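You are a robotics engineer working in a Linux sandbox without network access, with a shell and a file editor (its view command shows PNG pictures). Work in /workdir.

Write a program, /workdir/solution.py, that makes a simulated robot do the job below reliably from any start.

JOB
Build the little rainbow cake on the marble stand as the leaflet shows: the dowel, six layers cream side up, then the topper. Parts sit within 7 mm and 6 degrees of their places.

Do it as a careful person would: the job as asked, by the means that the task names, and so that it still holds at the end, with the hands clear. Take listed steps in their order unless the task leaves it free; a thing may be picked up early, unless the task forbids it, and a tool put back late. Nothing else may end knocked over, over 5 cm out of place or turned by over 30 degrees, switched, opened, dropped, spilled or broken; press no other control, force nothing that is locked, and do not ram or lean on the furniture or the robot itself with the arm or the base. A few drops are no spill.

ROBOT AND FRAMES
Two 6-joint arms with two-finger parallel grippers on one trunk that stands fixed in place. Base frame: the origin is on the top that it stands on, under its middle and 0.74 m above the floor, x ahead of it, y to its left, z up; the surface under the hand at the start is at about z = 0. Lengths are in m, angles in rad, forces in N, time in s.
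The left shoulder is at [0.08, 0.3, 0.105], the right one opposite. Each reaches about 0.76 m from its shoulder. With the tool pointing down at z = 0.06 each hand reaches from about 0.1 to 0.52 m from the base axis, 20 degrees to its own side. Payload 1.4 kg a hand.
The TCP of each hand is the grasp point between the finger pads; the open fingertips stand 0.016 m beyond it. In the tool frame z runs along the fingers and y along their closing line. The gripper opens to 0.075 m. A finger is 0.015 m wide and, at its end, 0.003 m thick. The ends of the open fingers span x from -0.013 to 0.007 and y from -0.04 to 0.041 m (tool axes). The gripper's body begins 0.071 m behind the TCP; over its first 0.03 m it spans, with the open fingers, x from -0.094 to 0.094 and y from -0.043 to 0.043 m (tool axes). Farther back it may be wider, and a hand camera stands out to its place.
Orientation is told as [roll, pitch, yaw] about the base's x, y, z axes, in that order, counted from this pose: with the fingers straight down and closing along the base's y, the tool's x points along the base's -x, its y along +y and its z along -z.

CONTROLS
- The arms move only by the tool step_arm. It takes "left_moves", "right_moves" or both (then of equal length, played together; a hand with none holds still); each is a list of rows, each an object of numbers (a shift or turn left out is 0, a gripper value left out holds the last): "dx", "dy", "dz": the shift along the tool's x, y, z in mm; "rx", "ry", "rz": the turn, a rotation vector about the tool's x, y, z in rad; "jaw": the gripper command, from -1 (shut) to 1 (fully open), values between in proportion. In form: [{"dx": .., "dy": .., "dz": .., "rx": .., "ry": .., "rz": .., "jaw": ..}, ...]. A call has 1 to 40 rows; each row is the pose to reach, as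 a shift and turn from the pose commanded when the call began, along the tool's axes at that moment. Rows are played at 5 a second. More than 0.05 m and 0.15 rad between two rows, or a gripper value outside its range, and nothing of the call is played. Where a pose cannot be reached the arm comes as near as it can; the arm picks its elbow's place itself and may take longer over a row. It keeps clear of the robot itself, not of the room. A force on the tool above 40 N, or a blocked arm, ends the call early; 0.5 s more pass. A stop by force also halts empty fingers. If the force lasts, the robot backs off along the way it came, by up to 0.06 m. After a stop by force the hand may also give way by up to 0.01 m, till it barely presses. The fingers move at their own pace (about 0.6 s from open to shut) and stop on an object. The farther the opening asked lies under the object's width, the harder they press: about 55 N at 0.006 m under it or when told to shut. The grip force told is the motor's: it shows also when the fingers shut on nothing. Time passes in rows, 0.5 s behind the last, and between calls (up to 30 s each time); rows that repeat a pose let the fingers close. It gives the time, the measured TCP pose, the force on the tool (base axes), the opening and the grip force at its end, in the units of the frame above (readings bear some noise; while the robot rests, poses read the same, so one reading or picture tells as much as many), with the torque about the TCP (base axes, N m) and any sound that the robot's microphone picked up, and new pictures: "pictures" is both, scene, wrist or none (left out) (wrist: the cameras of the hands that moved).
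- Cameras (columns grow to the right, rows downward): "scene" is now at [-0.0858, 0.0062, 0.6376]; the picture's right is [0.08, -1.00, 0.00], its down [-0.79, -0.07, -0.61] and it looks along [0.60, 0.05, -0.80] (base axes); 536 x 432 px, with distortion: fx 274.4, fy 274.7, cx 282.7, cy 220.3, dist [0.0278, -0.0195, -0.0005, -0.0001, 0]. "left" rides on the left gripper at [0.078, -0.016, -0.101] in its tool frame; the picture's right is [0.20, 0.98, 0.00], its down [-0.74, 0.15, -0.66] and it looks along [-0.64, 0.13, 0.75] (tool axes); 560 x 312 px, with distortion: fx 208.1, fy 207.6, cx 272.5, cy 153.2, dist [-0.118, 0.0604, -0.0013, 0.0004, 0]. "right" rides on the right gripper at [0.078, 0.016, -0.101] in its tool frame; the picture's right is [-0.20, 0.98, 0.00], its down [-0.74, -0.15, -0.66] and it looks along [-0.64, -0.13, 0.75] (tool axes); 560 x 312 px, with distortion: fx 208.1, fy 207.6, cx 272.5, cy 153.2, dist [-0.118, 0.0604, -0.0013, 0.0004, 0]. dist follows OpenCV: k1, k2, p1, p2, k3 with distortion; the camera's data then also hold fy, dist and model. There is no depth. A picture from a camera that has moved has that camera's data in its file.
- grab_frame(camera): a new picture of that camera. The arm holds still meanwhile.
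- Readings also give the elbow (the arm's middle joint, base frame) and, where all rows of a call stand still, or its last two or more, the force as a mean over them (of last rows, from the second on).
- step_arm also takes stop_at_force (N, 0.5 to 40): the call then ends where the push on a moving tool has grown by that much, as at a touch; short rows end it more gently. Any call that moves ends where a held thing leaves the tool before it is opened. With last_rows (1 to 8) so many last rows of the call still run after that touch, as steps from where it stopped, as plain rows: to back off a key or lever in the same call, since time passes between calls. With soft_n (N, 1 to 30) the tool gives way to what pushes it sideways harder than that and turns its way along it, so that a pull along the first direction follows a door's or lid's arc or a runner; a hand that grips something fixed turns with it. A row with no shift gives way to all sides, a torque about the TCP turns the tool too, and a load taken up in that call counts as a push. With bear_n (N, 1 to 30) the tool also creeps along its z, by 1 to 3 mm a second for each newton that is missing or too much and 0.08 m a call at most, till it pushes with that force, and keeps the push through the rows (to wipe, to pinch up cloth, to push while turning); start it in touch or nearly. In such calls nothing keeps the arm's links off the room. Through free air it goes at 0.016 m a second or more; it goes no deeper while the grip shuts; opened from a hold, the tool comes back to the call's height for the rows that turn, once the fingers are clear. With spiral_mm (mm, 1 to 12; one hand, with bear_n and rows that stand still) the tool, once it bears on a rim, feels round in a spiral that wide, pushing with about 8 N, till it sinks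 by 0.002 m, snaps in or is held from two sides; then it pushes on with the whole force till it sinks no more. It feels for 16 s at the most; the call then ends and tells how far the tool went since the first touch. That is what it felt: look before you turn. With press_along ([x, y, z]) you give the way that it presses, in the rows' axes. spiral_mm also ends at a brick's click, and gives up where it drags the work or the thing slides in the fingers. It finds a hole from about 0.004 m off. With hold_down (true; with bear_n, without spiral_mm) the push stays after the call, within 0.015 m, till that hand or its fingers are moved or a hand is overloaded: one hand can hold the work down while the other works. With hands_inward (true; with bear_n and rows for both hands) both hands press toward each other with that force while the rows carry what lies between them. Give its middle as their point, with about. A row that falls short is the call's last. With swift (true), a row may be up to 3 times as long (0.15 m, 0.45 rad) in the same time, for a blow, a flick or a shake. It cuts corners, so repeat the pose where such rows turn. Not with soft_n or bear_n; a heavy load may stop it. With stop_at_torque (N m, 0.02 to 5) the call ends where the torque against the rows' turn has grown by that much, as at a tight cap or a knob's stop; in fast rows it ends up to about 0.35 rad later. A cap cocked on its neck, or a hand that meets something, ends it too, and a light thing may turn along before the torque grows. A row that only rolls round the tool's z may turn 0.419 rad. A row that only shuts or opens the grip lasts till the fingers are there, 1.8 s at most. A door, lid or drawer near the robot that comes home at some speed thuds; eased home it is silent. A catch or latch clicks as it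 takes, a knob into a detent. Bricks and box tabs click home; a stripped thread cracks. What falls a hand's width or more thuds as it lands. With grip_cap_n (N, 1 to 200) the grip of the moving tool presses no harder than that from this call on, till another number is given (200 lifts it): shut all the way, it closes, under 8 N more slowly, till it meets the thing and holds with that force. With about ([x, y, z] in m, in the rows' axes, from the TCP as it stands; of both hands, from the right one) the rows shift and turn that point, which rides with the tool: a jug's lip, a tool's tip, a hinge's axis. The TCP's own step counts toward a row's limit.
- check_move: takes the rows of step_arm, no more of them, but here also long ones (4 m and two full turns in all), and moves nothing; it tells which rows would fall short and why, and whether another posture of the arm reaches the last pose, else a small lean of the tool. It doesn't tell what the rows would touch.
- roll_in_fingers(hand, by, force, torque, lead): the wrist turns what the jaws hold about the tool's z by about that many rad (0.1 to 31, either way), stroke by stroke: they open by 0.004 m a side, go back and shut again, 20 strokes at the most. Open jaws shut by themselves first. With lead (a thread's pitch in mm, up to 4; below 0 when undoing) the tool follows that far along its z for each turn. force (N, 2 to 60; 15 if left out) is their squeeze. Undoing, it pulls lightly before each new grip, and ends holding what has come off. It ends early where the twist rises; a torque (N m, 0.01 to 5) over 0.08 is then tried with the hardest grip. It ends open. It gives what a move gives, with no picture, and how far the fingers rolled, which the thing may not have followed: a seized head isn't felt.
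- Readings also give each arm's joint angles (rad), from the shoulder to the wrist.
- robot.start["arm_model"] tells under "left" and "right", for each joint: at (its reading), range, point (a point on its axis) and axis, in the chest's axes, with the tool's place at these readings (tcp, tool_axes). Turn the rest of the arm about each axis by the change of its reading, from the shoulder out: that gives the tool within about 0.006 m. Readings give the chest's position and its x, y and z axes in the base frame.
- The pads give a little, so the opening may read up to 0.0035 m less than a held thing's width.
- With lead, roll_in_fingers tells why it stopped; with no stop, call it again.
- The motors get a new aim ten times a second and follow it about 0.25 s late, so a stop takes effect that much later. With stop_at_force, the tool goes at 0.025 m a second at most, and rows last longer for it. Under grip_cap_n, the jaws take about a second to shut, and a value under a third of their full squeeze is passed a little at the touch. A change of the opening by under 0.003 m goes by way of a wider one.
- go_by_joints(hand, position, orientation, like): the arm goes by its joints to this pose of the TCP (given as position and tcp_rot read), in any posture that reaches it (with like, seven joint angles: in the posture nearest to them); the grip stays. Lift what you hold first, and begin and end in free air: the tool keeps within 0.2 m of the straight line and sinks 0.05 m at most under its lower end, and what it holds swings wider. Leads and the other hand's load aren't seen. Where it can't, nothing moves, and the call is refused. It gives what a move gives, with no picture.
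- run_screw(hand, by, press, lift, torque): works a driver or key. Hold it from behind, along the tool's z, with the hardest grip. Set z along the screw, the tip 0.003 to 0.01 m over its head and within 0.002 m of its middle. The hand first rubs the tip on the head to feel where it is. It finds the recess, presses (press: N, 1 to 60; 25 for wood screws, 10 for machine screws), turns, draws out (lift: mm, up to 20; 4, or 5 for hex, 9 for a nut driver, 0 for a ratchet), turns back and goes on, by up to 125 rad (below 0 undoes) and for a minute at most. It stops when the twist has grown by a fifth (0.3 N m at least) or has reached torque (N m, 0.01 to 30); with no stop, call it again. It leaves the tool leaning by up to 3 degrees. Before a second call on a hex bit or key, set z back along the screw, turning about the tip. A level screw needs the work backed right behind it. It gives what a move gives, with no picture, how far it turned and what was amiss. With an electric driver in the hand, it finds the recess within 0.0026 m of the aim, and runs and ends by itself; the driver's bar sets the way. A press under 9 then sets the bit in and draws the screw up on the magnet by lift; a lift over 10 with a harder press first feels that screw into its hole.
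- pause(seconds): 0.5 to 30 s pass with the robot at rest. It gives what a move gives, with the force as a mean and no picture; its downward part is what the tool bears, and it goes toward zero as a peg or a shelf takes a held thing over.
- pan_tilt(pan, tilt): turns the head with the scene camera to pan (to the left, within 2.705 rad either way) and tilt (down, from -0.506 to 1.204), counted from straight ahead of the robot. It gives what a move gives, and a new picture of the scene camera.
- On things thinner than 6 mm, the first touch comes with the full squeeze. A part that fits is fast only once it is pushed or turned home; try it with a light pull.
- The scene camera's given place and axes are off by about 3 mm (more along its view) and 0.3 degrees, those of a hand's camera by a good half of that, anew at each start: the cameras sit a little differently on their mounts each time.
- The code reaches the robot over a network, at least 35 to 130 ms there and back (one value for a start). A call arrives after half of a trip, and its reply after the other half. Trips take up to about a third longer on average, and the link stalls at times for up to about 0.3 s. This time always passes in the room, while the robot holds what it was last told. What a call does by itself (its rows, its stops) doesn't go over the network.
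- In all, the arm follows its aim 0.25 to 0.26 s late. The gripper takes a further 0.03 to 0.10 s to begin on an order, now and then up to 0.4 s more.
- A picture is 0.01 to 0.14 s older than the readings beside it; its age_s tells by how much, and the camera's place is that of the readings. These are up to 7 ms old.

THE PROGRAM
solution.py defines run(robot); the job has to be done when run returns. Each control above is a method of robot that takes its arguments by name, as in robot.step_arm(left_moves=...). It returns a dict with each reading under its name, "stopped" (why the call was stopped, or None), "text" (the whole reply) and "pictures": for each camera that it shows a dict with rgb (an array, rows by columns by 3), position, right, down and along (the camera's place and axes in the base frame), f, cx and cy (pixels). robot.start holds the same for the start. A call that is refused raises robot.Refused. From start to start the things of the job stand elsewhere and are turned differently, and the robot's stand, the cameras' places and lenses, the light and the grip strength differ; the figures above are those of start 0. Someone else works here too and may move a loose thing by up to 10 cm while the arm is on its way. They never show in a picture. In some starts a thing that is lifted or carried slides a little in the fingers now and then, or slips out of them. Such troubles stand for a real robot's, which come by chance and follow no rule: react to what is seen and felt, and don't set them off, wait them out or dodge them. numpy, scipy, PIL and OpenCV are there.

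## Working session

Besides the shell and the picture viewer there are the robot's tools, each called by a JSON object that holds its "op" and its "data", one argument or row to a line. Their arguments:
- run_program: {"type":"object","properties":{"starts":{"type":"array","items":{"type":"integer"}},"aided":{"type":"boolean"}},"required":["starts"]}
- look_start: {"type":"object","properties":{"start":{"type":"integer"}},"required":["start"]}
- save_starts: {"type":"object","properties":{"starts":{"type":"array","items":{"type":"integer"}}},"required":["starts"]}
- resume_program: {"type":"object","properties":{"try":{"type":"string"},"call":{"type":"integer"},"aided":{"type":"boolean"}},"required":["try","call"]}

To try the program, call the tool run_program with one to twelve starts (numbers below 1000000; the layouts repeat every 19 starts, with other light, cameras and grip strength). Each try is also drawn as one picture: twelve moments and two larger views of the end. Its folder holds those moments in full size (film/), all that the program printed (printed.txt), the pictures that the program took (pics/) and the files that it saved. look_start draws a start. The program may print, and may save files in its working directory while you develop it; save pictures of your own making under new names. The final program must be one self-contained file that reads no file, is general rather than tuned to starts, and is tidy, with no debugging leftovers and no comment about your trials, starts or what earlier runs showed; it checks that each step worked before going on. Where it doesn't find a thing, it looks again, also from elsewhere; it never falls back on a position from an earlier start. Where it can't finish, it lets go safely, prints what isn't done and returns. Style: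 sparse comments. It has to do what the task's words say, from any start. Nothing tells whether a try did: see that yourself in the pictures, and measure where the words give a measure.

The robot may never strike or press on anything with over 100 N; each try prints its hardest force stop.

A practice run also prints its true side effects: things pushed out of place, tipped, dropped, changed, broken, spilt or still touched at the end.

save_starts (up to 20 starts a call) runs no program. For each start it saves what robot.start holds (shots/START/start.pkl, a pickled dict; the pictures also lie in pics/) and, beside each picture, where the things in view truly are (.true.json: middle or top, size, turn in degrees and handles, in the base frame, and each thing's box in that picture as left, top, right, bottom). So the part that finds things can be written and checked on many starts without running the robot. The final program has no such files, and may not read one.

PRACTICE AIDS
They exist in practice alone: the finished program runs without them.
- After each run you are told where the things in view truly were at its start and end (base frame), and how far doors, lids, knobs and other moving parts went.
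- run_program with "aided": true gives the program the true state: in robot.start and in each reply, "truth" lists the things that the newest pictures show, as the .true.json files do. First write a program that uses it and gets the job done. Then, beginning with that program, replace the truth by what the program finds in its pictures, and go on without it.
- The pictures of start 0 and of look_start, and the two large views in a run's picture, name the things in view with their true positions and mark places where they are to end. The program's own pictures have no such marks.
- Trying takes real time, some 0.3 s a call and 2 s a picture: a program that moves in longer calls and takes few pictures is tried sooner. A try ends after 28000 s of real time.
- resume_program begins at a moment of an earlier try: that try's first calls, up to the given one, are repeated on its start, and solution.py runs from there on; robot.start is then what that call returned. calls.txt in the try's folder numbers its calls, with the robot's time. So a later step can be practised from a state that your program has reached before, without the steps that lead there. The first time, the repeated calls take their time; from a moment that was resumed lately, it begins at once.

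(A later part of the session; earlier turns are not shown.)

```bash
cd /workdir && cat src/find.py src/topper.py
```

```text
ORDER = ["purple", "blue", "green", "yellow", "orange", "red"]
# Logarithms of a sponge's colour over that of its cream, less their mean.
TINTS = {"purple": (0.03, -0.36, 0.33), "blue": (-0.40, -0.08, 0.48), "green": (-0.22, 0.38, -0.16),
         "yellow": (0.38, 0.27, -0.65), "orange": (0.58, 0.05, -0.63), "red": (0.63, -0.27, -0.36),
         "pink": (0.14, -0.16, 0.02), "brown": (0.24, 0.0, -0.24)}

BOARD = 0.008
BOARD_HALF, REST_HALF = np.array([0.37, 0.16, BOARD / 2]), np.array([0.06, 0.025, 0.019])
LAYER_R, LAYER_H, SPONGE_H, HOLE_R, BEADS, BEAD_RING = 0.028, 0.016, 0.0125, 0.006, 15, 0.0225
STAND_R, STAND_TOP, SOCKET = 0.075, 0.042, 0.0235
DOWEL_R, DOWEL_L, BORE_R = 0.005, 0.119, 0.0027
POLE = DOWEL_L - SOCKET
REST_TOP, REST_DOWEL_TOP = 0.038, 0.133
LEAFLET_W, LEAFLET_H, LEAFLET_SLOPE = 0.42, 0.265, 0.5

SPONGE = Lathe([(HOLE_R, 0), (LAYER_R, 0), (LAYER_R, SPONGE_H), (HOLE_R, SPONGE_H), (HOLE_R, 0), (0, 0)],
               [0, 0, 0, 2, 3])
CREAM_BAND = Lathe([(0.027, SPONGE_H), (0.026, 0.0147), (BEAD_RING, 0.0157), (0.019, 0.0147), (0.018, SPONGE_H)],
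                   [1] * 4)
CREAM = Balls(ring(BEAD_RING, 0.0128, BEADS), 0.0051, 0.0035, 1)


def pole(height):
    return Lathe([(DOWEL_R, 0), (DOWEL_R, height), (BORE_R, height), (0, height)], [4, 4, 5])


def layer_shape(cream, spike=0.0):
    return Shape([SPONGE, cream] + [pole(spike)] * (spike > 0), [(LAYER_R, 0), (LAYER_R, LAYER_H), (DOWEL_R, spike)])


LAYER = layer_shape(CREAM_BAND)


def sample(view, points, image=None):
    uv = view.project(points).astype(np.float32)
    flat = uv.reshape(len(uv), -1, 2)
    image = view.rgb if image is None else image
    values = cv2.remap(image, flat[..., 0], flat[..., 1], cv2.INTER_LINEAR, borderMode=cv2.BORDER_REPLICATE)
    return values.reshape(uv.shape[:-1] + image.shape[2:])


def saturation(rgb):
    return (rgb.max(-1) - rgb.min(-1)) / (rgb.max(-1) + 10)


class Plan:
    """A picture laid out flat on a level plane over the table."""
    CELL = 0.0025

    def __init__(self, view, z):
        x, y = np.meshgrid(np.arange(0, 0.74, self.CELL), np.arange(-0.62, 0.66, self.CELL), indexing="ij")
        self.points = np.stack([x, y, np.full_like(x, z)], -1)
        self.rgb = blur(sample(view, self.points), 0.8)
        self.seen = view.inside(view.project(self.points)) & (sample(view, self.points, view.robot * 1.0) < 0.5)

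    def at(self, image, offsets):
        return np.stack([np.roll(image, -np.round(o[:2] / self.CELL).astype(int), (0, 1)) for o in np.array(offsets)])

    def peaks(self, score, floor):
        i, j = np.nonzero((score == ndimage.maximum_filter(score, 15)) & (score > floor) & self.seen)
        return [(self.points[i[k], j[k]], score[i[k], j[k]]) for k in np.argsort(-score[i, j])]


def layer_spots(view):
    plan = Plan(view, BOARD + SPONGE_H)
    pale, sat = np.log(plan.rgb.min(-1) + 20), saturation(plan.rgb)
    outer, inner = ring(0.0215, 0, 12), ring(0.011, 0, 12)
    step = np.minimum(plan.at(pale, outer) - plan.at(pale, inner), 2 * (plan.at(sat, inner) - plan.at(sat, outer)))
    return [p for p, _ in plan.peaks(blur(np.sort(step, 0)[1:5].mean(0), 1), 0.06)[:16]]


def colour_name(colours):
    if 0 not in colours or 1 not in colours or saturation(colours[1]) > 0.42:
        return None
    tint = np.log(np.maximum(colours[0], 4) / np.maximum(colours[1], 4))
    dark, tint = tint.max() < -0.65, tint - tint.mean()
    name = max(TINTS, key=lambda n: unit(TINTS[n]) @ tint)
    strength = np.linalg.norm(tint)
    if name in ("orange", "brown"):
        name = "brown" if dark else "orange"
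    if unit(TINTS[name]) @ tint > 0.95 * strength and strength > 0.55 * np.linalg.norm(TINTS[name]):
        return name


def fit_layer(view, T, loose, hidden=False, spike=0.0):
    radius = LAYER_R * view.f[0] / norm(T[:3, 3] - view.T[:3, 3])
    found = fit(view, layer_shape(CREAM_BAND, spike), T, (3, 2) if radius > 30 else (2, 1) if radius > 18 else (1,), loose, hidden)
    if found.match > 0.4:
        beads = sample(view, apply(found.T, ring(0.0215, 0.015, 120))).min(-1)
        spin = turn(UP, -np.angle(np.fft.rfft(beads)[BEADS]) / BEADS)
        found = fit(view, layer_shape(CREAM, spike), found.T @ pose(spin), (1,), loose, hidden)
    found.name = colour_name(found.colours)
    return found


def find_layers(view, room, loose=(0.03, 0.2)):
    """The layers that lie cream side up, by name."""
    layers = {}
    for p in layer_spots(view):
        found = fit_layer(view, pose(p=room.landing(view, p, SPONGE_H) - SPONGE_H * UP), loose)
        if found.name and found.match > max(0.75, layers[found.name].match if found.name in layers else 0):
            layers[found.name] = found
    return layers


def find_stand(view):
    """The middle of the stand's top: a round edge with a dark hole in it."""
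    plan = Plan(view, STAND_TOP)
    grey = np.log(plan.rgb.mean(-1) + 10)
    warm = np.log((plan.rgb[..., 0] + 10) / (plan.rgb[..., 2] + 10))
    inner, outer = ring(STAND_R - 0.004, 0, 36), ring(STAND_R + 0.004, 0, 36)
    edge = plan.at(grey, inner) - plan.at(grey, outer) + np.abs(plan.at(warm, inner) - plan.at(warm, outer))
    hole = plan.at(grey, ring(0.011, 0, 8)).min(0) - grey
    found = plan.peaks(np.clip(edge, -0.1, 0.25).mean(0) + 0.4 * np.clip(hole, 0, 0.3), 0.14)
    return found[0] if found else None


def woodiness(rgb):
    red, green, blue = np.moveaxis(np.log(rgb + 10), -1, 0)
    return np.clip((red - blue - 0.22) / 0.15, 0, 1) * (np.abs(green - 0.55 * red - 0.45 * blue) < 0.12)


def find_dowel(view):
    """Where a thin pale upright line rises from a wooden block."""
    plan = Plan(view, REST_TOP)
    pale = blur(np.log(view.rgb.min(-1) + 10), 0.6)
    side = unit(np.cross(plan.points - view.T[:3, 3], UP)) * 0.011
    ridges = []
    for height in np.linspace(0.008, REST_DOWEL_TOP - REST_TOP - 0.008, 9):
        middle, left, right = (sample(view, plan.points + height * UP + k * side, pale) for k in (0, 1, -1))
        ridges.append(np.clip(middle - np.maximum(left, right), -0.1, 0.3))
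    wood = woodiness(plan.rgb)
    block = plan.at(wood, ring(0.018, 0, 12)).mean(0)
    found = plan.peaks(np.mean(ridges, 0) * np.minimum(block / 0.7, 1), 0.1)
    return found[0] if found else None


def rectangle(x, y):
    corners = [(x, y, 0), (-x, y, 0), (-x, -y, 0), (x, -y, 0)]
    return np.vstack([np.linspace(corners[i - 1], corners[i], n)[1:-1] for i, n in enumerate((6, 12, 6, 12))])


def find_rest(view, hole):
    """Pose of the wooden block round the dowel's hole."""
    def contrast(T):
        inner, outer = (sample(view, apply(T, rectangle(*REST_HALF[:2] + grown))) for grown in (-0.005, 0.005))
        own = np.median(inner, 0)
        return np.mean(np.minimum(norm(outer - own), 30) - norm(inner - own))

    return max((pose(turn(UP, a), hole + d) @ pose(p=0.03 * AHEAD) for a in circle(90)
                for d in np.vstack([np.zeros(3), ring(0.005, 0, 4)])), key=contrast) @ pose(p=-REST_HALF[2] * UP)


def find_board(view):
    """Pose of the grey rectangle on the wood."""
    plan, found = Plan(view, BOARD / 2), []
    wood = (woodiness(plan.rgb) - 0.5) * plan.seen
    for R in turn(UP, np.radians(np.arange(78, 103, 1.5))):
        inner, outer = (plan.at(wood, rectangle(*BOARD_HALF[:2] + grown) @ R.T).mean(0) for grown in (-0.006, 0.006))
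        found += [Fit(pose(R, p), score) for p, score in plan.peaks(blur(outer - inner, 1), 0.3)[:1]]
    return best_of(found)


def find_leaflet(view):
    """The middle of the leaflet's lower edge: paper behind it, wood before and beside it."""
    plan = Plan(view, 0.002)
    wood = woodiness(plan.rgb)
    half = LEAFLET_W / 2
    edge = [((0, y), (-0.008, 0)) for y in np.linspace(-half, half, 15)]
    lean = LEAFLET_SLOPE * np.array([1.0, 0, 0]) + UP
    score = np.mean([np.diff(plan.at(wood, [np.subtract(p, n), np.add(p, n)]), axis=0)[0] for p, n in edge], 0)
    picture = woodiness(blur(view.rgb, 0.8))
    for height in (0.01, 0.03, 0.05):
        for y in (-half, half):
            out, within = (sample(view, plan.points + height * lean + [0, y * k, 0], picture) for k in (1.04, 0.96))
            score = score + (out - within) / 6
    face = [height * lean + [0, y, 0] for height in (0.06, 0.14, 0.24) for y in np.linspace(-half, half, 5) * 0.9]
    score = score - 2 * np.mean([sample(view, plan.points + p, picture) for p in face], 0)
    score = score - (plan.points[..., 0] < 0.33)
    found = plan.peaks(blur(score.astype(np.float32), 1), 0.5)
    return found[0] if found else None


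def leaflet_corners(foot, grown=0.0):
    top = LEAFLET_H * (LEAFLET_SLOPE * np.array([1.0, 0, 0]) + UP)
    return np.array([foot + k * top + [0, y * (LEAFLET_W / 2 + grown), 0] for k in (0, 1) for y in (-1, 1)])


def masked(view, points):
    mask = np.zeros((view.h, view.w), np.uint8)
    corners = np.clip(view.project(points), -3000, 3000).round().astype(np.int32)
    return cv2.fillConvexPoly(mask, cv2.convexHull(corners), 1) > 0


STAND_HOLE = Shape([Lathe([(0.0062, 0), (0.0045, 0), (0, 0)], [0, 1])], [(0.0062, 0)])
BORE = Shape([Lathe([(DOWEL_R, -0.003), (DOWEL_R, 0), (BORE_R, 0), (0, 0)], [0, 0, 1])], [(DOWEL_R, -0.003), (DOWEL_R, 0)])
DOWEL = Shape([Lathe([(0, 0), (DOWEL_R, 0), (DOWEL_R, DOWEL_L), (0, DOWEL_L)], [0] * 3)],
              [(DOWEL_R, z) for z in np.linspace(0, DOWEL_L, 5)])


STAND = Shape([Lathe([(STAND_R, -0.012), (STAND_R, 0), (HOLE_R, 0), (0, 0)], [0, 0, 1])], [(STAND_R, -0.012), (STAND_R, 0)])
SPIKED_STAND = Shape([*STAND.parts, pole(POLE)], [(STAND_R, -0.012), (STAND_R, 0), (DOWEL_R, POLE)])


def dark_spot(view, p, radius, reach):
    """The place near p, at its height, that is darkest against a ring round it."""
    steps = np.arange(-reach, reach, 0.0005)
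    places = p + np.stack(np.meshgrid(steps, steps, 0), -1).reshape(-1, 1, 3)
    pale = np.log(view.rgb.min(-1) + 10)
    rim = np.sort(sample(view, places + ring(1.45 * radius, 0, 12), pale), 1)[:, :8].mean(1)
    depth = rim - np.log(sample(view, places + ring(0.4 * radius, 0, 6)).max(-1) + 10).mean(1)
    depth[~view.inside(view.project(places[:, 0]), 4) | (sample(view, places[:, 0], view.robot * 1.0) > 0.5)] = -1
    return places[depth.argmax(), 0]


def trace_dowel(view, T, start, reach, tilt, hidden=False):
    """Move the dowel across the line of sight onto a pale, even stripe between two edges."""
    heights, cell = np.arange(start + 0.003, DOWEL_L - 0.002, 0.001), DOWEL_R / 10
    middle = apply(T, heights.mean() * UP)
    side = unit(np.cross(T[:3, 2], middle - view.T[:3, 3]))
    half = int((reach + 0.06 * tilt) / cell) + 16
    points = apply(T, along(UP, heights))[:, None] + along(side, np.arange(-half, half + 1) * cell)
    strip = sample(view, points)
    free = (sample(view, points, (view.robot | hidden) * 1.0) < 0.5) & view.inside(view.project(points))
    edge, rough = (norm(ndimage.gaussian_filter(np.log(strip + 10), (1.5, 1, 0), order)) for order in ((0, 1, 0), (1, 0, 0)))
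    edge, rough = (edge / (edge + 0.025) - 0.3) * free, rough / (rough + 0.05)
    unlike = ndimage.uniform_filter1d((rough + 4 * np.maximum(saturation(strip) - 0.2, 0)) * free, 13, axis=1)
    score = np.roll(edge, 10, 1) + np.roll(edge, -10, 1) - unlike
    offset = slope = 0.0
    for span, step, lean in ((reach, cell, np.arange(-tilt, tilt + 0.005, 0.01)), (cell, cell / 5, np.linspace(-0.008, 0.008, 9))):
        offsets, slopes = grid(offset + np.arange(-span, span + step / 2, step), slope + lean)
        columns = half + (offsets[:, None] + slopes[:, None] * (heights - heights.mean())) / cell
        scores = ndimage.map_coordinates(score, np.broadcast_arrays(np.arange(len(heights)), columns), order=2).sum(1)
        scores /= max(free.mean(1).sum(), 5)
        best = (scores - 0.05 * (offsets / reach) ** 2 - 0.05 * (slopes / tilt) ** 2).argmax()
        offset, slope = offsets[best], slopes[best]
    R = swing(T[:3, 2], T[:3, 2] + slope * side) @ T[:3, :3]
    return Fit(pose(R, middle + offset * side - heights.mean() * R[:, 2]), match=scores[best])


def slide_to_foot(view, T, level):
    """Move a standing dowel along the line of sight till it meets the wood at that level."""
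    foot = apply(T, (level - T[2, 3]) * UP)
    near = unit((view.T[:3, 3] - foot) * [1, 1, 0]) * (DOWEL_R + 0.0012)
    points = foot + near + along(UP, np.arange(-0.016, 0.016, 0.0005))
    step = ndimage.gaussian_filter1d(saturation(sample(view, points)), 3, order=1)
    if step.min() > -0.012 or not view.inside(view.project(points)).all():
        return T
    return shifted(T, view.at_height(view.project(points[step.argmin()]), level) - near - foot)


def slide_to_end(view, T):
    """Move a hanging dowel along its length to the first edge across it."""
    near = unit((view.T[:3, 3] - T[:3, 3]) * [1, 1, 0]) * 0.8 * DOWEL_R
    shifts = along(T[:3, 2], np.arange(0.018, -0.022, -0.0005))
    points = (T[:3, 3] + near + shifts)[:, None] + along(np.cross(near, UP), np.linspace(-0.55, 0.55, 5))
    edge = norm(ndimage.gaussian_filter1d(np.log(sample(view, points) + 10).mean(1), 2, 0, 1))
    ends = np.flatnonzero((edge == ndimage.maximum_filter1d(edge, 7)) & (edge > max(0.014, 3 * np.percentile(edge, 25))))
    ends = ends[ends <= ends[:1].sum() + 17]
    return shifted(T, shifts[ends[edge[ends] > 0.4 * edge[ends].max()][0]]) if len(ends) else T


def track_layer(view, name, T, reach, loose, hidden=False, spike=0.0):
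    for guess in seek(view, layer_shape(CREAM_BAND, spike), T, reach, hidden):
        found = fit_layer(view, guess.T, loose, hidden, spike)
        if found.name == name and found.match > 0.62:
            return found


def find_mouth(view, count, near, reach, hidden=False):
    """What takes the next part once so many are in place: the stand's hole or the dowel's upper end."""
    if count == 0:
        for guess in seek(view, STAND, pose(p=near), reach, hidden):
            found = fit(view, STAND_HOLE, pose(p=dark_spot(view, guess.p, HOLE_R, 0.02)), (1,), ([0.003, 0.003, 1e-4], 1e-3), hidden)
            if found.match > 0.6:
                return found
        return None
    spike = POLE - max(count - 2, 0) * LAYER_H
    T = pose(p=near - spike * UP)
    if count == 1:
        guesses = seek(view, SPIKED_STAND, T, reach, hidden)
        below = guesses and fit(view, SPIKED_STAND, guesses[0].T, (2, 1), (0.006, 0.004), hidden, 4)
    else:
        below = track_layer(view, ORDER[count - 2], T, reach, (0.006, 0.006), hidden, spike)
    if not below:
        return None
    top = below.T @ pose(p=spike * UP)
    if count > len(ORDER):
        return fit(view, BORE, top, (1,), ([0.001, 0.001, 0.0003], 1e-3), hidden)
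    bare, down = POLE - (count - 1) * LAYER_H, pose(p=-DOWEL_L * UP)
    found = trace_dowel(view, top @ down, DOWEL_L - bare, 0.002, 0.03, hidden)
    log('   below', round(below.match, 2), 'trace', round(found.match, 2), mm((found.T @ inv(down) - top)[:3, 3]))
    return Fit(found.T @ inv(down), match=below.match) if count > 1 or found.match > 0.1 else None


PIN_L, CLOUD_R, ARCH_Z, ARCH_R, ARCH_T, TOPPER_H = 0.0225, 0.0245, 0.0395, 0.0218, 0.0056, 0.061
TOPPER_MIDDLE = 0.036 * UP
BANDS = np.linspace(0.0043, ARCH_R, 7)
ARCH = Lathe([*((r, -ARCH_T / 2) for r in BANDS), *((r, ARCH_T / 2) for r in BANDS[::-1]), (BANDS[0], -ARCH_T / 2)],
             [3, 4, 5, 6, 7, 8, 8, 8, 7, 6, 5, 4, 3, 3], pose(turn(AHEAD, np.pi / 2), ARCH_Z * UP), -0.012)
CLOUD = Lathe([(0, PIN_L), (0.0235, PIN_L), (CLOUD_R, 0.0265), (0.0234, 0.0303), (0.021, 0.033), (0.0146, 0.0384), (0, 0.0404)],
              [1, 0, 0, 0, 0, 0])
TOPPER = Shape([ARCH, CLOUD, Lathe([(0, 0), (0.0017, 0.003), (0.0017, PIN_L)], [2, 2])],
               [(0.0003, 0), (0.024, PIN_L), (CLOUD_R, 0.03)])
TOPPER.hull = np.vstack([TOPPER.hull] + [apply(ARCH.frame, ring(ARCH_R, side * ARCH_T / 2, 20)[:11]) for side in (1, -1)])
ON_PIN, ON_ARCH = np.radians(44), np.radians(124)


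def tipped(toward, tilt, spin):
    return turn(UP, toward) @ turn(LEFT, tilt) @ turn(UP, spin)


RESTING = np.vstack([tipped(*grid([0], [0], circle(12, np.pi))), tipped(*grid(circle(10), [ON_PIN / 2], circle(6, np.pi))),
                     tipped(*grid(circle(18), [ON_PIN], circle(6, np.pi))), tipped(*grid(circle(24), [ON_ARCH], [np.pi / 2]))])


def hues(rgb):
    """How plain, how red and how green or blue each pixel is."""
    red, green, blue = np.moveaxis(np.log(rgb + 10), -1, 0)
    return np.clip([(0.36 - saturation(rgb)) / 0.14, (red - 1.4 * green + 0.4 * blue - 0.2) / 0.35,
                    (np.maximum(green, blue) - red - 0.08) / 0.2], 0, 1)


def guess_topper(view, middle, reach, hidden, turns=RESTING):
    """Poses near a place, best first, whose outline and colours agree with the picture."""
    cell, half = 0.002, 19
    ray = middle - view.T[:3, 3]
    side = unit(np.cross(ray, UP))
    steps = np.arange(-half - reach // cell, half + reach // cell + 1) * cell
    plane = middle + along(side, steps) + along(np.cross(unit(ray), side), steps)[:, None]
    pixel = norm(ray) / view.f[0] / cell
    rgb = sample(view, plane, blur(view.rgb, max(0.5 / pixel, 0.3)))
    free = (sample(view, plane, (view.robot | hidden) * 1.0) < 0.5) & view.inside(view.project(plane))
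    shown = (np.vstack([hues(rgb), edge_tensor(np.log(rgb + 25), 0.06)[1:], [free]]) * free).astype(np.float32)
    inner = np.abs(steps) < (half + 0.5) * cell
    rays = unit(plane[inner][:, inner] - view.T[:3, 3])
    guesses = []
    for R in turns:
        paint = TOPPER.cast(TOPPER_MIDDLE - ray @ R, rays.reshape(-1, 3) @ R)[2].reshape(rays.shape[:2])
        kinds = np.stack([np.isin(paint, k) for k in ((0, 1), (8,), (3, 4, 5), (6, 7))], -1)
        kinds = blur(kinds.astype(np.float32), max(0.7 * pixel, 0.6))
        cloud, red, cool, warm = np.moveaxis(kinds, -1, 0)
        _, *edges = 0.8 * edge_tensor(kinds, 0.2)
        plain = 0.5 * (cloud - red - warm)
        drawn = [plain, 2 * red - cloud, 2 * cool - cloud, 2 * edges[0], 2 * edges[1],
                 -0.8 * np.maximum(plain, 0) - 0.7 * (red ** 2 + cool ** 2) - edges[0] ** 2 - edges[1] ** 2]
        score = sum(cv2.matchTemplate(a, b.astype(np.float32), cv2.TM_CCORR) for a, b in zip(shown, drawn))
        i, j = np.unravel_index(score.argmax(), score.shape)
        guesses.append(Fit(pose(R, plane[i + half, j + half] - R @ TOPPER_MIDDLE), match=score[i, j]))
    return sorted(guesses, key=lambda guess: -guess.match)


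def find_cloth(view, hidden):
    """A solid round the widest cluster of red stripes."""
    plan = Plan(view, 0.02)
    red = (hues(plan.rgb)[1] > 0.4) & plan.seen & (sample(view, plan.points, hidden * 1.0) < 0.5)
    labels = ndimage.label(ndimage.distance_transform_edt(~red) * plan.CELL < 0.022)[0] * red
    sizes = np.bincount(labels[red], minlength=1)
    if sizes.max() * plan.CELL ** 2 > 0.0015:
        middle, size, angle = cv2.minAreaRect(plan.points[labels == sizes.argmax(), :2].astype(np.float32))
        if max(size) > 0.09:
            return Box(pose(turn(UP, np.radians(angle)), (*middle, 0.03)), np.r_[np.divide(size, 2), 0.03])


def topper_spots(view, hidden):
    """Small things on the table with edges all round, most likely first."""
    free = ~(view.robot | hidden)
    whole, a, b = (blur(x * free, 4) for x in edge_tensor(np.log(blur(view.rgb, 0.7) + 25), 0.08))
    plan = Plan(view, 0.03)
    roundness = sample(view, plan.points, whole - 0.8 * np.hypot(a, b) + blur(hues(view.rgb)[1] * free, 4))
    lone = roundness - plan.at(roundness, ring(0.06, 0, 16)).mean(0)
    return [p for p, _ in plan.peaks(lone * (plan.points[..., 0] > 0.1), 0.03)[:8]]


def find_topper(view, room, hidden):
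    spots = sorted(topper_spots(view, hidden), key=lambda p: -guess_topper(view, p, 0.024, hidden, RESTING[::5])[0].match)
    best = best_of([guess_topper(view, p, 0.024, hidden)[0] for p in spots[:2]], 90)
    if best:
        log('topper guess', mm(best.p), round(best.match))
        middle = apply(best.T, TOPPER_MIDDLE)
        height = middle[2] - apply(best.T, TOPPER.hull)[:, 2].min()
        return Fit(shifted(best.T, room.landing(view, middle, height) - middle), best.match)
```

```bash
cd /workdir && cat src/render.py src/room.py src/cam.py src/rec.py build.sh
```

```text
class Balls:
    """Balls of one size, squashed along z."""

    def __init__(self, centres, radius, half_height, paint):
        self.scale = np.array([1 / radius, 1 / radius, 1 / half_height])
        self.centres, self.paint = np.array(centres) * self.scale, paint

    def hits(self, o, d):
        o, d = o * self.scale, d * self.scale
        length = np.sqrt(np.einsum("ij,ij->i", d, d))
        to = self.centres - o
        b = (d / length[:, None]) @ to.T
        gap = b * b - ((to * to).sum(1) - 1)
        i = np.flatnonzero((gap > 0).any(1))
        t = np.where(gap[i] > 0, b[i] - np.sqrt(np.abs(gap[i])), np.inf)
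        nearest, t = t.argmin(1), t.min(1) / length[i]
        yield i, t, unit((d[i] * t[:, None] - to[nearest]) * self.scale), self.paint


class Lathe:
    """A profile of (radius, z) points turned about z, run from the bottom outward and up."""

    def __init__(self, profile, paints, frame=np.eye(4), cut=None):
        self.profile, self.paints, self.frame, self.cut = profile, paints, frame, cut

    def hits(self, o, d):
        R = self.frame[:3, :3]
        o, d = (o - self.frame[:3, 3]) @ R, d @ R
        dd, od, oo = d[:, 0] ** 2 + d[:, 1] ** 2, d[:, :2] @ o[:2], o[:2] @ o[:2]
        near = np.flatnonzero(od * od > dd * (oo - max(r for r, _ in self.profile) ** 2))
        d, dd, od = d[near], dd[near], od[near]
        dz = np.where(np.abs(d[:, 2]) < 1e-9, 1e-9, d[:, 2])
        for (r0, z0), (r1, z1), paint in zip(self.profile, self.profile[1:], self.paints):
            if z0 == z1:
                t = (z0 - o[2]) / dz
                r2 = oo + t * (2 * od + t * dd)
                ok = (r2 >= min(r0, r1) ** 2) & (r2 <= max(r0, r1) ** 2) & (dz * (r1 - r0) > 0)
            else:
                slope = (r1 - r0) / (z1 - z0)
                r = r0 + slope * (o[2] - z0)
                a, b = dd - (slope * dz) ** 2 + 1e-12, od - r * slope * dz
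                gap = b * b - a * (oo - r * r)
                t = (-b - np.sign(z1 - z0) * np.sqrt(np.abs(gap))) / a
                z = o[2] + t * dz
                ok = (gap > 0) & (z >= min(z0, z1)) & (z <= max(z0, z1))
            if self.cut is not None:
                ok &= o[1] + t * d[:, 1] > self.cut
            i = np.flatnonzero(ok & (t > 0))
            normal = np.empty((len(i), 3))
            normal[:, :2] = unit(o[:2] + d[i, :2] * t[i, None] + 1e-12) * (z1 - z0)
            normal[:, 2] = r0 - r1
            yield near[i], t[i], normal / np.hypot(z1 - z0, r1 - r0) @ R.T, paint


class Shape:
    def __init__(self, parts, rings):
        self.parts = parts
        self.hull = np.vstack([ring(r, z, 16) for r, z in rings])

    def cast(self, o, d):
        depth, normal, paint = np.full(len(d), np.inf), np.zeros((len(d), 3)), np.full(len(d), -1)
        for part in self.parts:
            for i, t, n, k in part.hits(o, d):
                front = t < depth[i]
                i = i[front]
                depth[i], normal[i], paint[i] = t[front], n[front], k
        return depth, normal, paint


def blur(image, sigma):
    return cv2.GaussianBlur(image, (0, 0), sigma, borderType=cv2.BORDER_REPLICATE)


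def spread(values, known):
    """Fill the unknown pixels from the nearest known ones."""
    known = known.astype(np.float32)[..., None]
    both = np.concatenate([values * known, known], -1).astype(np.float32)
    both = blur(both, 1.2) + 1e-2 * blur(both, 3.0) + 1e-6 * both.mean((0, 1)) + 1e-12
    return both[..., :-1] / both[..., -1:]


class Patch:
    """The part of a picture round a thing, compared with a drawing of its shape."""

    def __init__(self, view, shape, T, stride, hidden):
        self.view, self.shape, self.stride = view, shape, stride
        local = apply(inv(view.T) @ T, shape.hull)
        uv = view.pixels(local)
        self.low = np.maximum(np.floor(uv.min(0) - 7 * stride), 0).astype(int)
        high = np.minimum(uv.max(0) + 8 * stride, [view.w, view.h])
        self.size = w, h = tuple(int(n) for n in (high - self.low) // stride)
        self.usable = min(w, h) > 8 and local[:, 2].min() > 0.01
        if not self.usable:
            return
        window = np.s_[self.low[1]:self.low[1] + h * stride, self.low[0]:self.low[0] + w * stride]
        self.rgb = blur(self.shrink(view.rgb[window]), 0.6)
        self.free = self.shrink((view.robot | hidden)[window].astype(np.float32)) < 0.3
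        n = 3 if w * h < 3000 else 2
        grid = np.stack(np.meshgrid(np.arange(w * n), np.arange(h * n)), -1)
        grid = grid + np.random.default_rng(0).random(grid.shape)
        self.rays = view.rays(grid * stride / n - 0.5 + self.low)

    def shrink(self, image):
        return cv2.resize(image, self.size, interpolation=cv2.INTER_AREA)

    def compare(self, T):
        """Normal equations for a shift and turn of T, the share of contrast explained, the colours."""
        view, fine = self.view, self.rays.shape[:2]
        C = inv(T) @ view.T
        depth, normal, paint = self.shape.cast(C[:3, 3], self.rays.reshape(-1, 3) @ C[:3, :3].T)
        hit = paint >= 0
        cover = self.shrink(hit.reshape(fine).astype(np.float32))
        alpha = blur(cover, 1.0)
        use = self.free & (blur(cover, 1.4) > 0.03)
        if (use & (cover > 0.5)).sum() < 12:
            return None
        back = spread(self.rgb, self.free & (alpha < 0.02)) * (1 - alpha[..., None])
        light = np.c_[np.ones(len(hit)), normal].astype(np.float32).reshape(fine + (4,))
        paints = np.flatnonzero(np.bincount(paint[hit]))
        masks = [(paint == k).reshape(fine + (1,)) for k in paints]
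        basis = np.concatenate([blur(self.shrink(light * m), 1.0) for m in masks], -1)
        A, y = basis[use].astype(float), (self.rgb - back)[use]
        ridge = np.diag(np.tile([1e-2, 0.3, 0.3, 0.3], len(paints)))
        weight = np.ones(len(A))
        for _ in range(2):
            tint = np.linalg.solve((A.T * weight) @ A + ridge, (A.T * weight) @ y)
            error = np.linalg.norm(y - A @ tint, axis=1)
            weight = 1 / (1 + (error / (3 * np.median(error) + 8)) ** 2)
        drawn = (basis @ tint.astype(np.float32) + back).astype(np.float32)
        gv, gu = (g[use] for g in np.gradient(drawn, axis=(0, 1)))
        far = self.shrink(np.where(hit, depth, 0).reshape(fine).astype(np.float32))
        far = blur(far, 1.4)[use] / blur(cover, 1.4)[use]
        local = unit(self.shrink(self.rays)[use]) * far[:, None]
        lever = apply(view.T, local) - T[:3, 3]
        moves = np.stack([np.broadcast_to(e, lever.shape) for e in np.eye(3)] + [np.cross(e, lever) for e in np.eye(3)])
        flow = (view.pixels(local + 1e-5 * moves @ view.T[:3, :3]) - view.pixels(local)) / (1e-5 * self.stride)
        J = -(flow[..., :1] * gu + flow[..., 1:] * gv)
        J = np.concatenate([J, cv2.Laplacian(drawn, -1)[use][None]])
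        J = J - A @ (np.linalg.solve((A.T * weight) @ A + ridge, A.T * weight) @ J)
        miss = y - A @ tint
        noise = 8 * ((weight * error ** 2).sum() / (3 * weight.sum()) + 1)
        Jw = (J * weight[:, None]).reshape(7, -1) / noise
        H, g = Jw @ J.reshape(7, -1).T, Jw @ miss.ravel()
        H[6, 6] += 10
        H, g = H[:6, :6] - np.outer(H[:6, 6], H[6, :6]) / H[6, 6], g[:6] - H[:6, 6] * g[6] / H[6, 6]
        sv, su = (s[use] for s in np.gradient(self.rgb, axis=(0, 1)))
        match = (su * gu + sv * gv).sum() / np.sqrt((su ** 2 + sv ** 2).sum() * (gu ** 2 + gv ** 2).sum() + 1e-9)
        colours = {}
        for j, k in enumerate(paints):
            share = A[:, 4 * j]
            if share.sum() > 1:
                colours[k] = A[:, 4 * j:4 * j + 4].sum(0) @ tint[4 * j:4 * j + 4] / share.sum()
        return H, g, match, colours


class Fit:
    def __init__(self, T, match=0.0, colours=None):
        self.T, self.match, self.colours = T, match, colours or {}
        self.p, self.axis = T[:3, 3], T[:3, 2]


def best_of(fits, least=-np.inf):
    return max((found for found in fits if found.match > least), key=lambda found: found.match, default=None)


def fit(view, shape, T, strides, loose, hidden=False, rounds=7):
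    """Move a shape till its drawing matches the picture; loose says how far it may shift and turn."""
    first, result = T, Fit(T)
    prior = np.diag(np.r_[np.ones(3) / loose[0], np.ones(3) / loose[1]] ** 2)
    for stride in strides:
        patch = Patch(view, shape, T, stride, hidden)
        for _ in range(rounds):
            terms = patch.usable and patch.compare(T)
            if not terms:
                break
            H, g, match, colours = terms
            gone = np.r_[T[:3, 3] - first[:3, 3], rotvec(T[:3, :3] @ first[:3, :3].T)]
            step = np.linalg.solve(H + prior, g - prior @ gone)
            after = apply(pose(rot(step[3:]) @ T[:3, :3], T[:3, 3] + step[:3]), shape.hull)
            moved = np.abs(view.project(after) - view.project(apply(T, shape.hull))).max() / stride
            step *= min(1.0, 3.0 / (moved + 1e-9))
            T = pose(rot(step[3:]) @ T[:3, :3], T[:3, 3] + step[:3])
            result = Fit(T, match, colours)
            if moved < (0.08 if stride == strides[-1] else 0.2):
                break
    return result


def edge_tensor(image, faint):
    """Strength and doubled direction of the edges, the strength levelled off above faint."""
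    gv, gu = np.gradient(image, axis=(0, 1))
    uu, vv, uv = (blur((a * b).sum(-1), 0.5) for a, b in ((gu, gu), (gv, gv), (gu, gv)))
    return np.stack([uu + vv, uu - vv, 2 * uv]) / (uu + vv + faint ** 2)


def seek(view, shape, T, reach, hidden=False, count=3):
    """Poses across the line of sight, best first, where the shape's edges lie on the picture's."""
    hull = apply(inv(view.T) @ T, shape.hull)
    middle, uv = hull.mean(0), view.pixels(hull)
    pad = int(1.2 * reach * view.f[0] / max(middle[2], 0.08)) + 1
    low = np.maximum(uv.min(0) - 4, -pad).astype(int)
    high = np.minimum(uv.max(0) + 5, [view.w + pad, view.h + pad]).astype(int)
    if min(high - low) < 9 or hull[:, 2].min() < 0.01:
        return []
    rays = view.rays(np.stack(np.meshgrid(*map(np.arange, low, high)), -1))
    C = inv(T) @ view.T
    _, normal, paint = shape.cast(C[:3, 3], rays.reshape(-1, 3) @ C[:3, :3].T)
    drawing = np.c_[0.3 * normal, paint[:, None] == np.unique(paint)].reshape(rays.shape[:2] + (-1,))
    drawn = edge_tensor(blur(drawing.astype(np.float32), 0.9), 0.15)[1:]
    free = ~(view.robot | hidden)
    shown = np.vstack([edge_tensor(np.log(blur(view.rgb, 0.6) + 25), 0.04)[1:] * free, [free]]).astype(np.float32)
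    shown = np.pad(shown, ((0, 0), (2 * pad,) * 2, (2 * pad,) * 2))[:, low[1] + pad:high[1] + 3 * pad, low[0] + pad:high[0] + 3 * pad]
    score = sum(cv2.matchTemplate(a, b, cv2.TM_CCORR) for a, b in zip(shown, [*drawn, -0.25 * (drawn ** 2).sum(0)]))
    peaks = np.argwhere(score == ndimage.maximum_filter(score, 7))
    peaks = peaks[np.argsort(-score[tuple(peaks.T)])[:count]]
    moved = view.rays(view.pixels(middle) + peaks[:, ::-1] - pad) * norm(middle) - middle
    return [Fit(shifted(T, view.T[:3, :3] @ d), match=score[tuple(peak)] / ((drawn ** 2).sum() + 1)) for d, peak in zip(moved, peaks)]


def outside(gaps):
    return norm(np.maximum(gaps, 0)) + np.minimum(gaps.max(-1), 0)


class Box:
    def __init__(self, T, half):
        self.back, self.half = inv(T), half
        self.hull = apply(T, grid(*[(-1, 1)] * 3).T * half)

    def distance(self, points):
        return outside(np.abs(apply(self.back, points)) - self.half)


class Cylinder:
    def __init__(self, T, radius, height):
        self.back, self.half = inv(T @ pose(p=height / 2 * UP)), (radius, height / 2)
        self.hull = apply(T, np.vstack([ring(radius, 0, 16), ring(radius, height, 16)]))

    def distance(self, points):
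        local = apply(self.back, points)
        return outside(np.stack([norm(local[..., :2]), np.abs(local[..., 2])], -1) - self.half)


def apart(points, others):
    return np.minimum(cKDTree(others.reshape(-1, 3)).query(points, distance_upper_bound=0.1)[0].min(-1), 0.1)


def reached(q):
    return np.isfinite(q).all(-1)


class Room:
    """The board, the stand and the other solids on the table, by name."""

    def __init__(self, rig):
        self.rig, self.board, self.stand = rig, None, None
        self.things = {"trunk": Cylinder(np.eye(4), 0.035, 0.7), "trunk foot": Cylinder(np.eye(4), 0.058, 0.08)}

    def height(self, points):
        return np.minimum(points[..., 2], self.board.distance(points))

    def distance(self, points, skip=()):
        return np.min([solid.distance(points) for name, solid in self.things.items() if name not in skip], 0)

    def off_board(self, p):
        return outside(np.abs(apply(self.board.back, p))[..., :2] - BOARD_HALF[:2])

    def landing(self, view, p, height):
        """Where the line of sight to p is that high over the stand, the board or the table."""
        uv = view.project(p)
        p = view.at_height(uv, STAND_TOP + height)
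        if self.stand is not None and norm((p - self.stand)[:2]) < STAND_R:
            return p
        outward = self.off_board(view.at_height(uv, BOARD + height))
        return view.at_height(uv, height + BOARD * np.clip(1 - outward / 0.035, 0, 1))

    def room_for(self, body, others):
        return np.minimum(np.minimum(self.distance(body), self.height(body)).min(-1), apart(body, others) - 0.013)

    def raised(self, arm, q, z, inward):
        T = arm.tool(q)
        out, side, _ = turn(UP, arm.chain.bearing(T[:3, 3])).T
        p = T[:3, 3] + max(z - T[2, 3], 0) * UP - inward * out
        found = arm.solve(pose(turn(-side, np.arange(0, 1.0, 0.12)) @ T[:3, :3], p), 0.03)
        return found[reached(found)][0] if reached(found).any() else q

    def route(self, arm, start, goal, opening, wanted=0.028):
        """The shortest way from start to goal that keeps clear, and by how much it fails to."""
        ends, other = np.array([start, goal]), self.rig.other(arm)
        others = other.body(other.q)
        places, rooms = arm.tool(ends)[:, :3, 3], self.room_for(arm.body(ends, opening), others)
        detours = [[self.raised(arm, q, z, inward) for inward in (0, 0.06, 0.13)] for z in (0, 0.09, 0.13, 0.17, 0.21, 0.26)
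                   for q in ends]
        ways = [[start, a, b, goal] for leaving, coming in zip(detours[::2], detours[1::2]) for a in leaving for b in coming]
        lengths = norm(np.diff(arm.chain.fk(np.array(ways))[..., :3, 3], axis=1)).sum(1)
        best = None, np.inf
        for i in np.argsort(lengths):
            rows = spaced(arm, ways[i], 0.015, 0.1)
            gone = norm(arm.tool(rows)[:, None, :3, 3] - places)
            need = np.minimum(wanted, (rooms - 0.004 + 0.22 * gone).min(1))
            lack = (need - self.room_for(arm.body(rows, opening), others)).max()
            if lack < best[1]:
                best = spaced(arm, ways[i]), lack
            if lack <= 0:
                break
        return best


class View:
    """One picture with its lens; T is the camera's pose in the base frame."""

    def __init__(self, picture):
        self.rgb = np.asarray(picture["rgb"], np.float32)
        self.h, self.w = self.rgb.shape[:2]
        self.f = np.array([picture["f"], picture.get("fy", picture["f"])])
        self.c = np.array([picture["cx"], picture["cy"]])
        self.dist = np.array(picture.get("dist", np.zeros(5)), float)
        axes = np.array([picture["right"], picture["down"], picture["along"]]).T
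        self.told = pose(Rotation.from_matrix(axes).as_matrix(), picture["position"])
        self.T, self.arm = self.told, None
        self.white = np.percentile(self.rgb.min(-1), 90)
        self.robot = self.dark_masses()

    def dark_masses(self):
        """Mask of the robot's black parts."""
        smooth = cv2.GaussianBlur(self.rgb, (0, 0), 0.8)
        high, low = smooth.max(-1), smooth.min(-1)
        dark = ((high < 0.5 * self.white) & (high - low < 0.2 * high + 4)).astype(np.uint8)
        _, labels, stats, _ = cv2.connectedComponentsWithStats(cv2.morphologyEx(dark, cv2.MORPH_OPEN, np.ones((3, 3))))
        large = stats[:, cv2.CC_STAT_AREA] > 700
        large[0] = False
        return cv2.dilate(large[labels].astype(np.uint8), np.ones((5, 5))) > 0

    def pixels(self, local):
        x, y = np.moveaxis(np.clip(local[..., :2] / np.maximum(local[..., 2:], 1e-3), -3, 3), -1, 0)
        k1, k2, p1, p2, k3 = self.dist
        r2 = x * x + y * y
        k = 1 + r2 * (k1 + r2 * (k2 + r2 * k3))
        u = x * k + 2 * p1 * x * y + p2 * (r2 + 2 * x * x)
        v = y * k + p1 * (r2 + 2 * y * y) + 2 * p2 * x * y
        return np.stack([u, v], -1) * self.f + self.c

    def project(self, points):
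        return self.pixels(apply(inv(self.T), points))

    def rays(self, uv):
        """Unit rays in the camera's axes."""
        uv = np.asarray(uv, float)
        K = np.array([[self.f[0], 0, self.c[0]], [0, self.f[1], self.c[1]], [0, 0, 1]])
        xy = cv2.undistortPoints(uv.reshape(-1, 1, 2), K, self.dist).reshape(uv.shape)
        return unit(np.concatenate([xy, np.ones(uv.shape[:-1] + (1,))], -1))

    def at_height(self, uv, z):
        d = self.rays(uv) @ self.T[:3, :3].T
        return self.T[:3, 3] + d * (z - self.T[2, 3]) / d[..., 2:]

    def inside(self, uv, margin=0):
        return np.all((uv >= margin) & (uv <= np.array([self.w, self.h]) - 1 - margin), -1)


import pickle, traceback, time as _time
np.set_printoptions(precision=4, suppress=True, linewidth=200)
def mm(x): return (np.asarray(x, float) * 1000).round(1).tolist()
_LOG = open('log.txt', 'w')
_REC = None
def log(*a):
    print('[%d %.0fs]' % (_REC.n, _REC.t), *a, file=_LOG, flush=True)
class Recorder:
    def __init__(s, robot):
        global _REC
        s.robot, s.start, s.Refused, s.n, s.t = robot, robot.start, robot.Refused, 0, robot.start['t']
        s.f = open('rec.pkl', 'wb'); s.truth = {}; s.dump('start', {}, robot.start); _REC = s
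    def dump(s, name, k, r):
        r = dict(r)
        for t in r.get('truth') or []: s.truth[t['name']] = t
        if r.get('pictures'):
            r['pictures'] = {c: {**p, 'rgb': cv2.imencode('.png', np.asarray(p['rgb']))[1]} for c, p in r['pictures'].items()}
        pickle.dump((name, k, r), s.f); s.f.flush()
    def __getattr__(s, name):
        def call(**k):
            s.n += 1
            try: r = getattr(s.robot, name)(**k)
            except s.Refused as e:
                s.dump(name, k, {'refused': str(e)}); log('REFUSED', name, e); raise
            s.t = r.get('t', s.t); s.dump(name, k, r)
            odd = [l for l in r['text'].split('\n') if not l.startswith(('t:', 'left_', 'right_', 'chest', 'head', 'truth', 'pictures')) and 'joints allow' not in l and l != 'taken']
            if odd or r.get('stopped'): log('NOTE', name, r.get('stopped'), str(odd)[:400])
            return r
        return call
_run = run
def run(robot):
    t0 = _time.time()
    try:
        if robot.start['t'] > 1: resumed(Recorder(robot)).build()
        else: _run(Recorder(robot))
    except Exception: log(traceback.format_exc()); print(traceback.format_exc()[-600:])
    log('real', round(_time.time() - t0), 'cpu', round(_time.process_time()))
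def truth(part):
    t = _REC.truth.get({'dowel': 'cake dowel', 'topper': 'rainbow topper'}.get(part.name, part.name + ' sponge layer'))
    return ('TRUE', [round(x * 1000) for x in t['centre']], t.get('tilt'), t.get('yaw')) if t else ''

import sys, types, glob
def _register():
    m = sys.modules['sol'] = types.ModuleType('sol')
    for k, v in list(globals().items()):
        if isinstance(v, type) and v.__module__ in (Recorder.__module__, 'sol') and v is not Recorder: v.__module__ = 'sol'; setattr(m, k, v)
def checkpoint(b):
    _register(); robot = b.rig.robot; b.rig.robot = b.views = None
    pickle.dump((b, _REC.truth), open('state_%.1f.pkl' % _REC.t, 'wb')); b.rig.robot = robot
    log('CHECKPOINT')
def resumed(robot):
    _register()
    f = min(glob.glob('/workdir/runs/*/state_*.pkl'), key=lambda f: abs(float(f.split('state_')[1][:-4]) - robot.start['t']))
    log('resume', f); b, _REC.truth = pickle.load(open(f, 'rb')); b.rig.robot = robot
    return b

_TROUBLES = [0]; _MAXT = 3
def trouble_hook(b):
    _TROUBLES[0] += 1; checkpoint(b)
    if _TROUBLES[0] >= _MAXT: raise RuntimeError('too many troubles')
#!/bin/bash
cd /workdir/src; cat kin.py cam.py render.py find.py $(ls topper.py 2>/dev/null) arm.py room.py parts.py plan.py job.py rec.py $@ > ../solution.py; cd ..; python3 -m py_compile solution.py
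```

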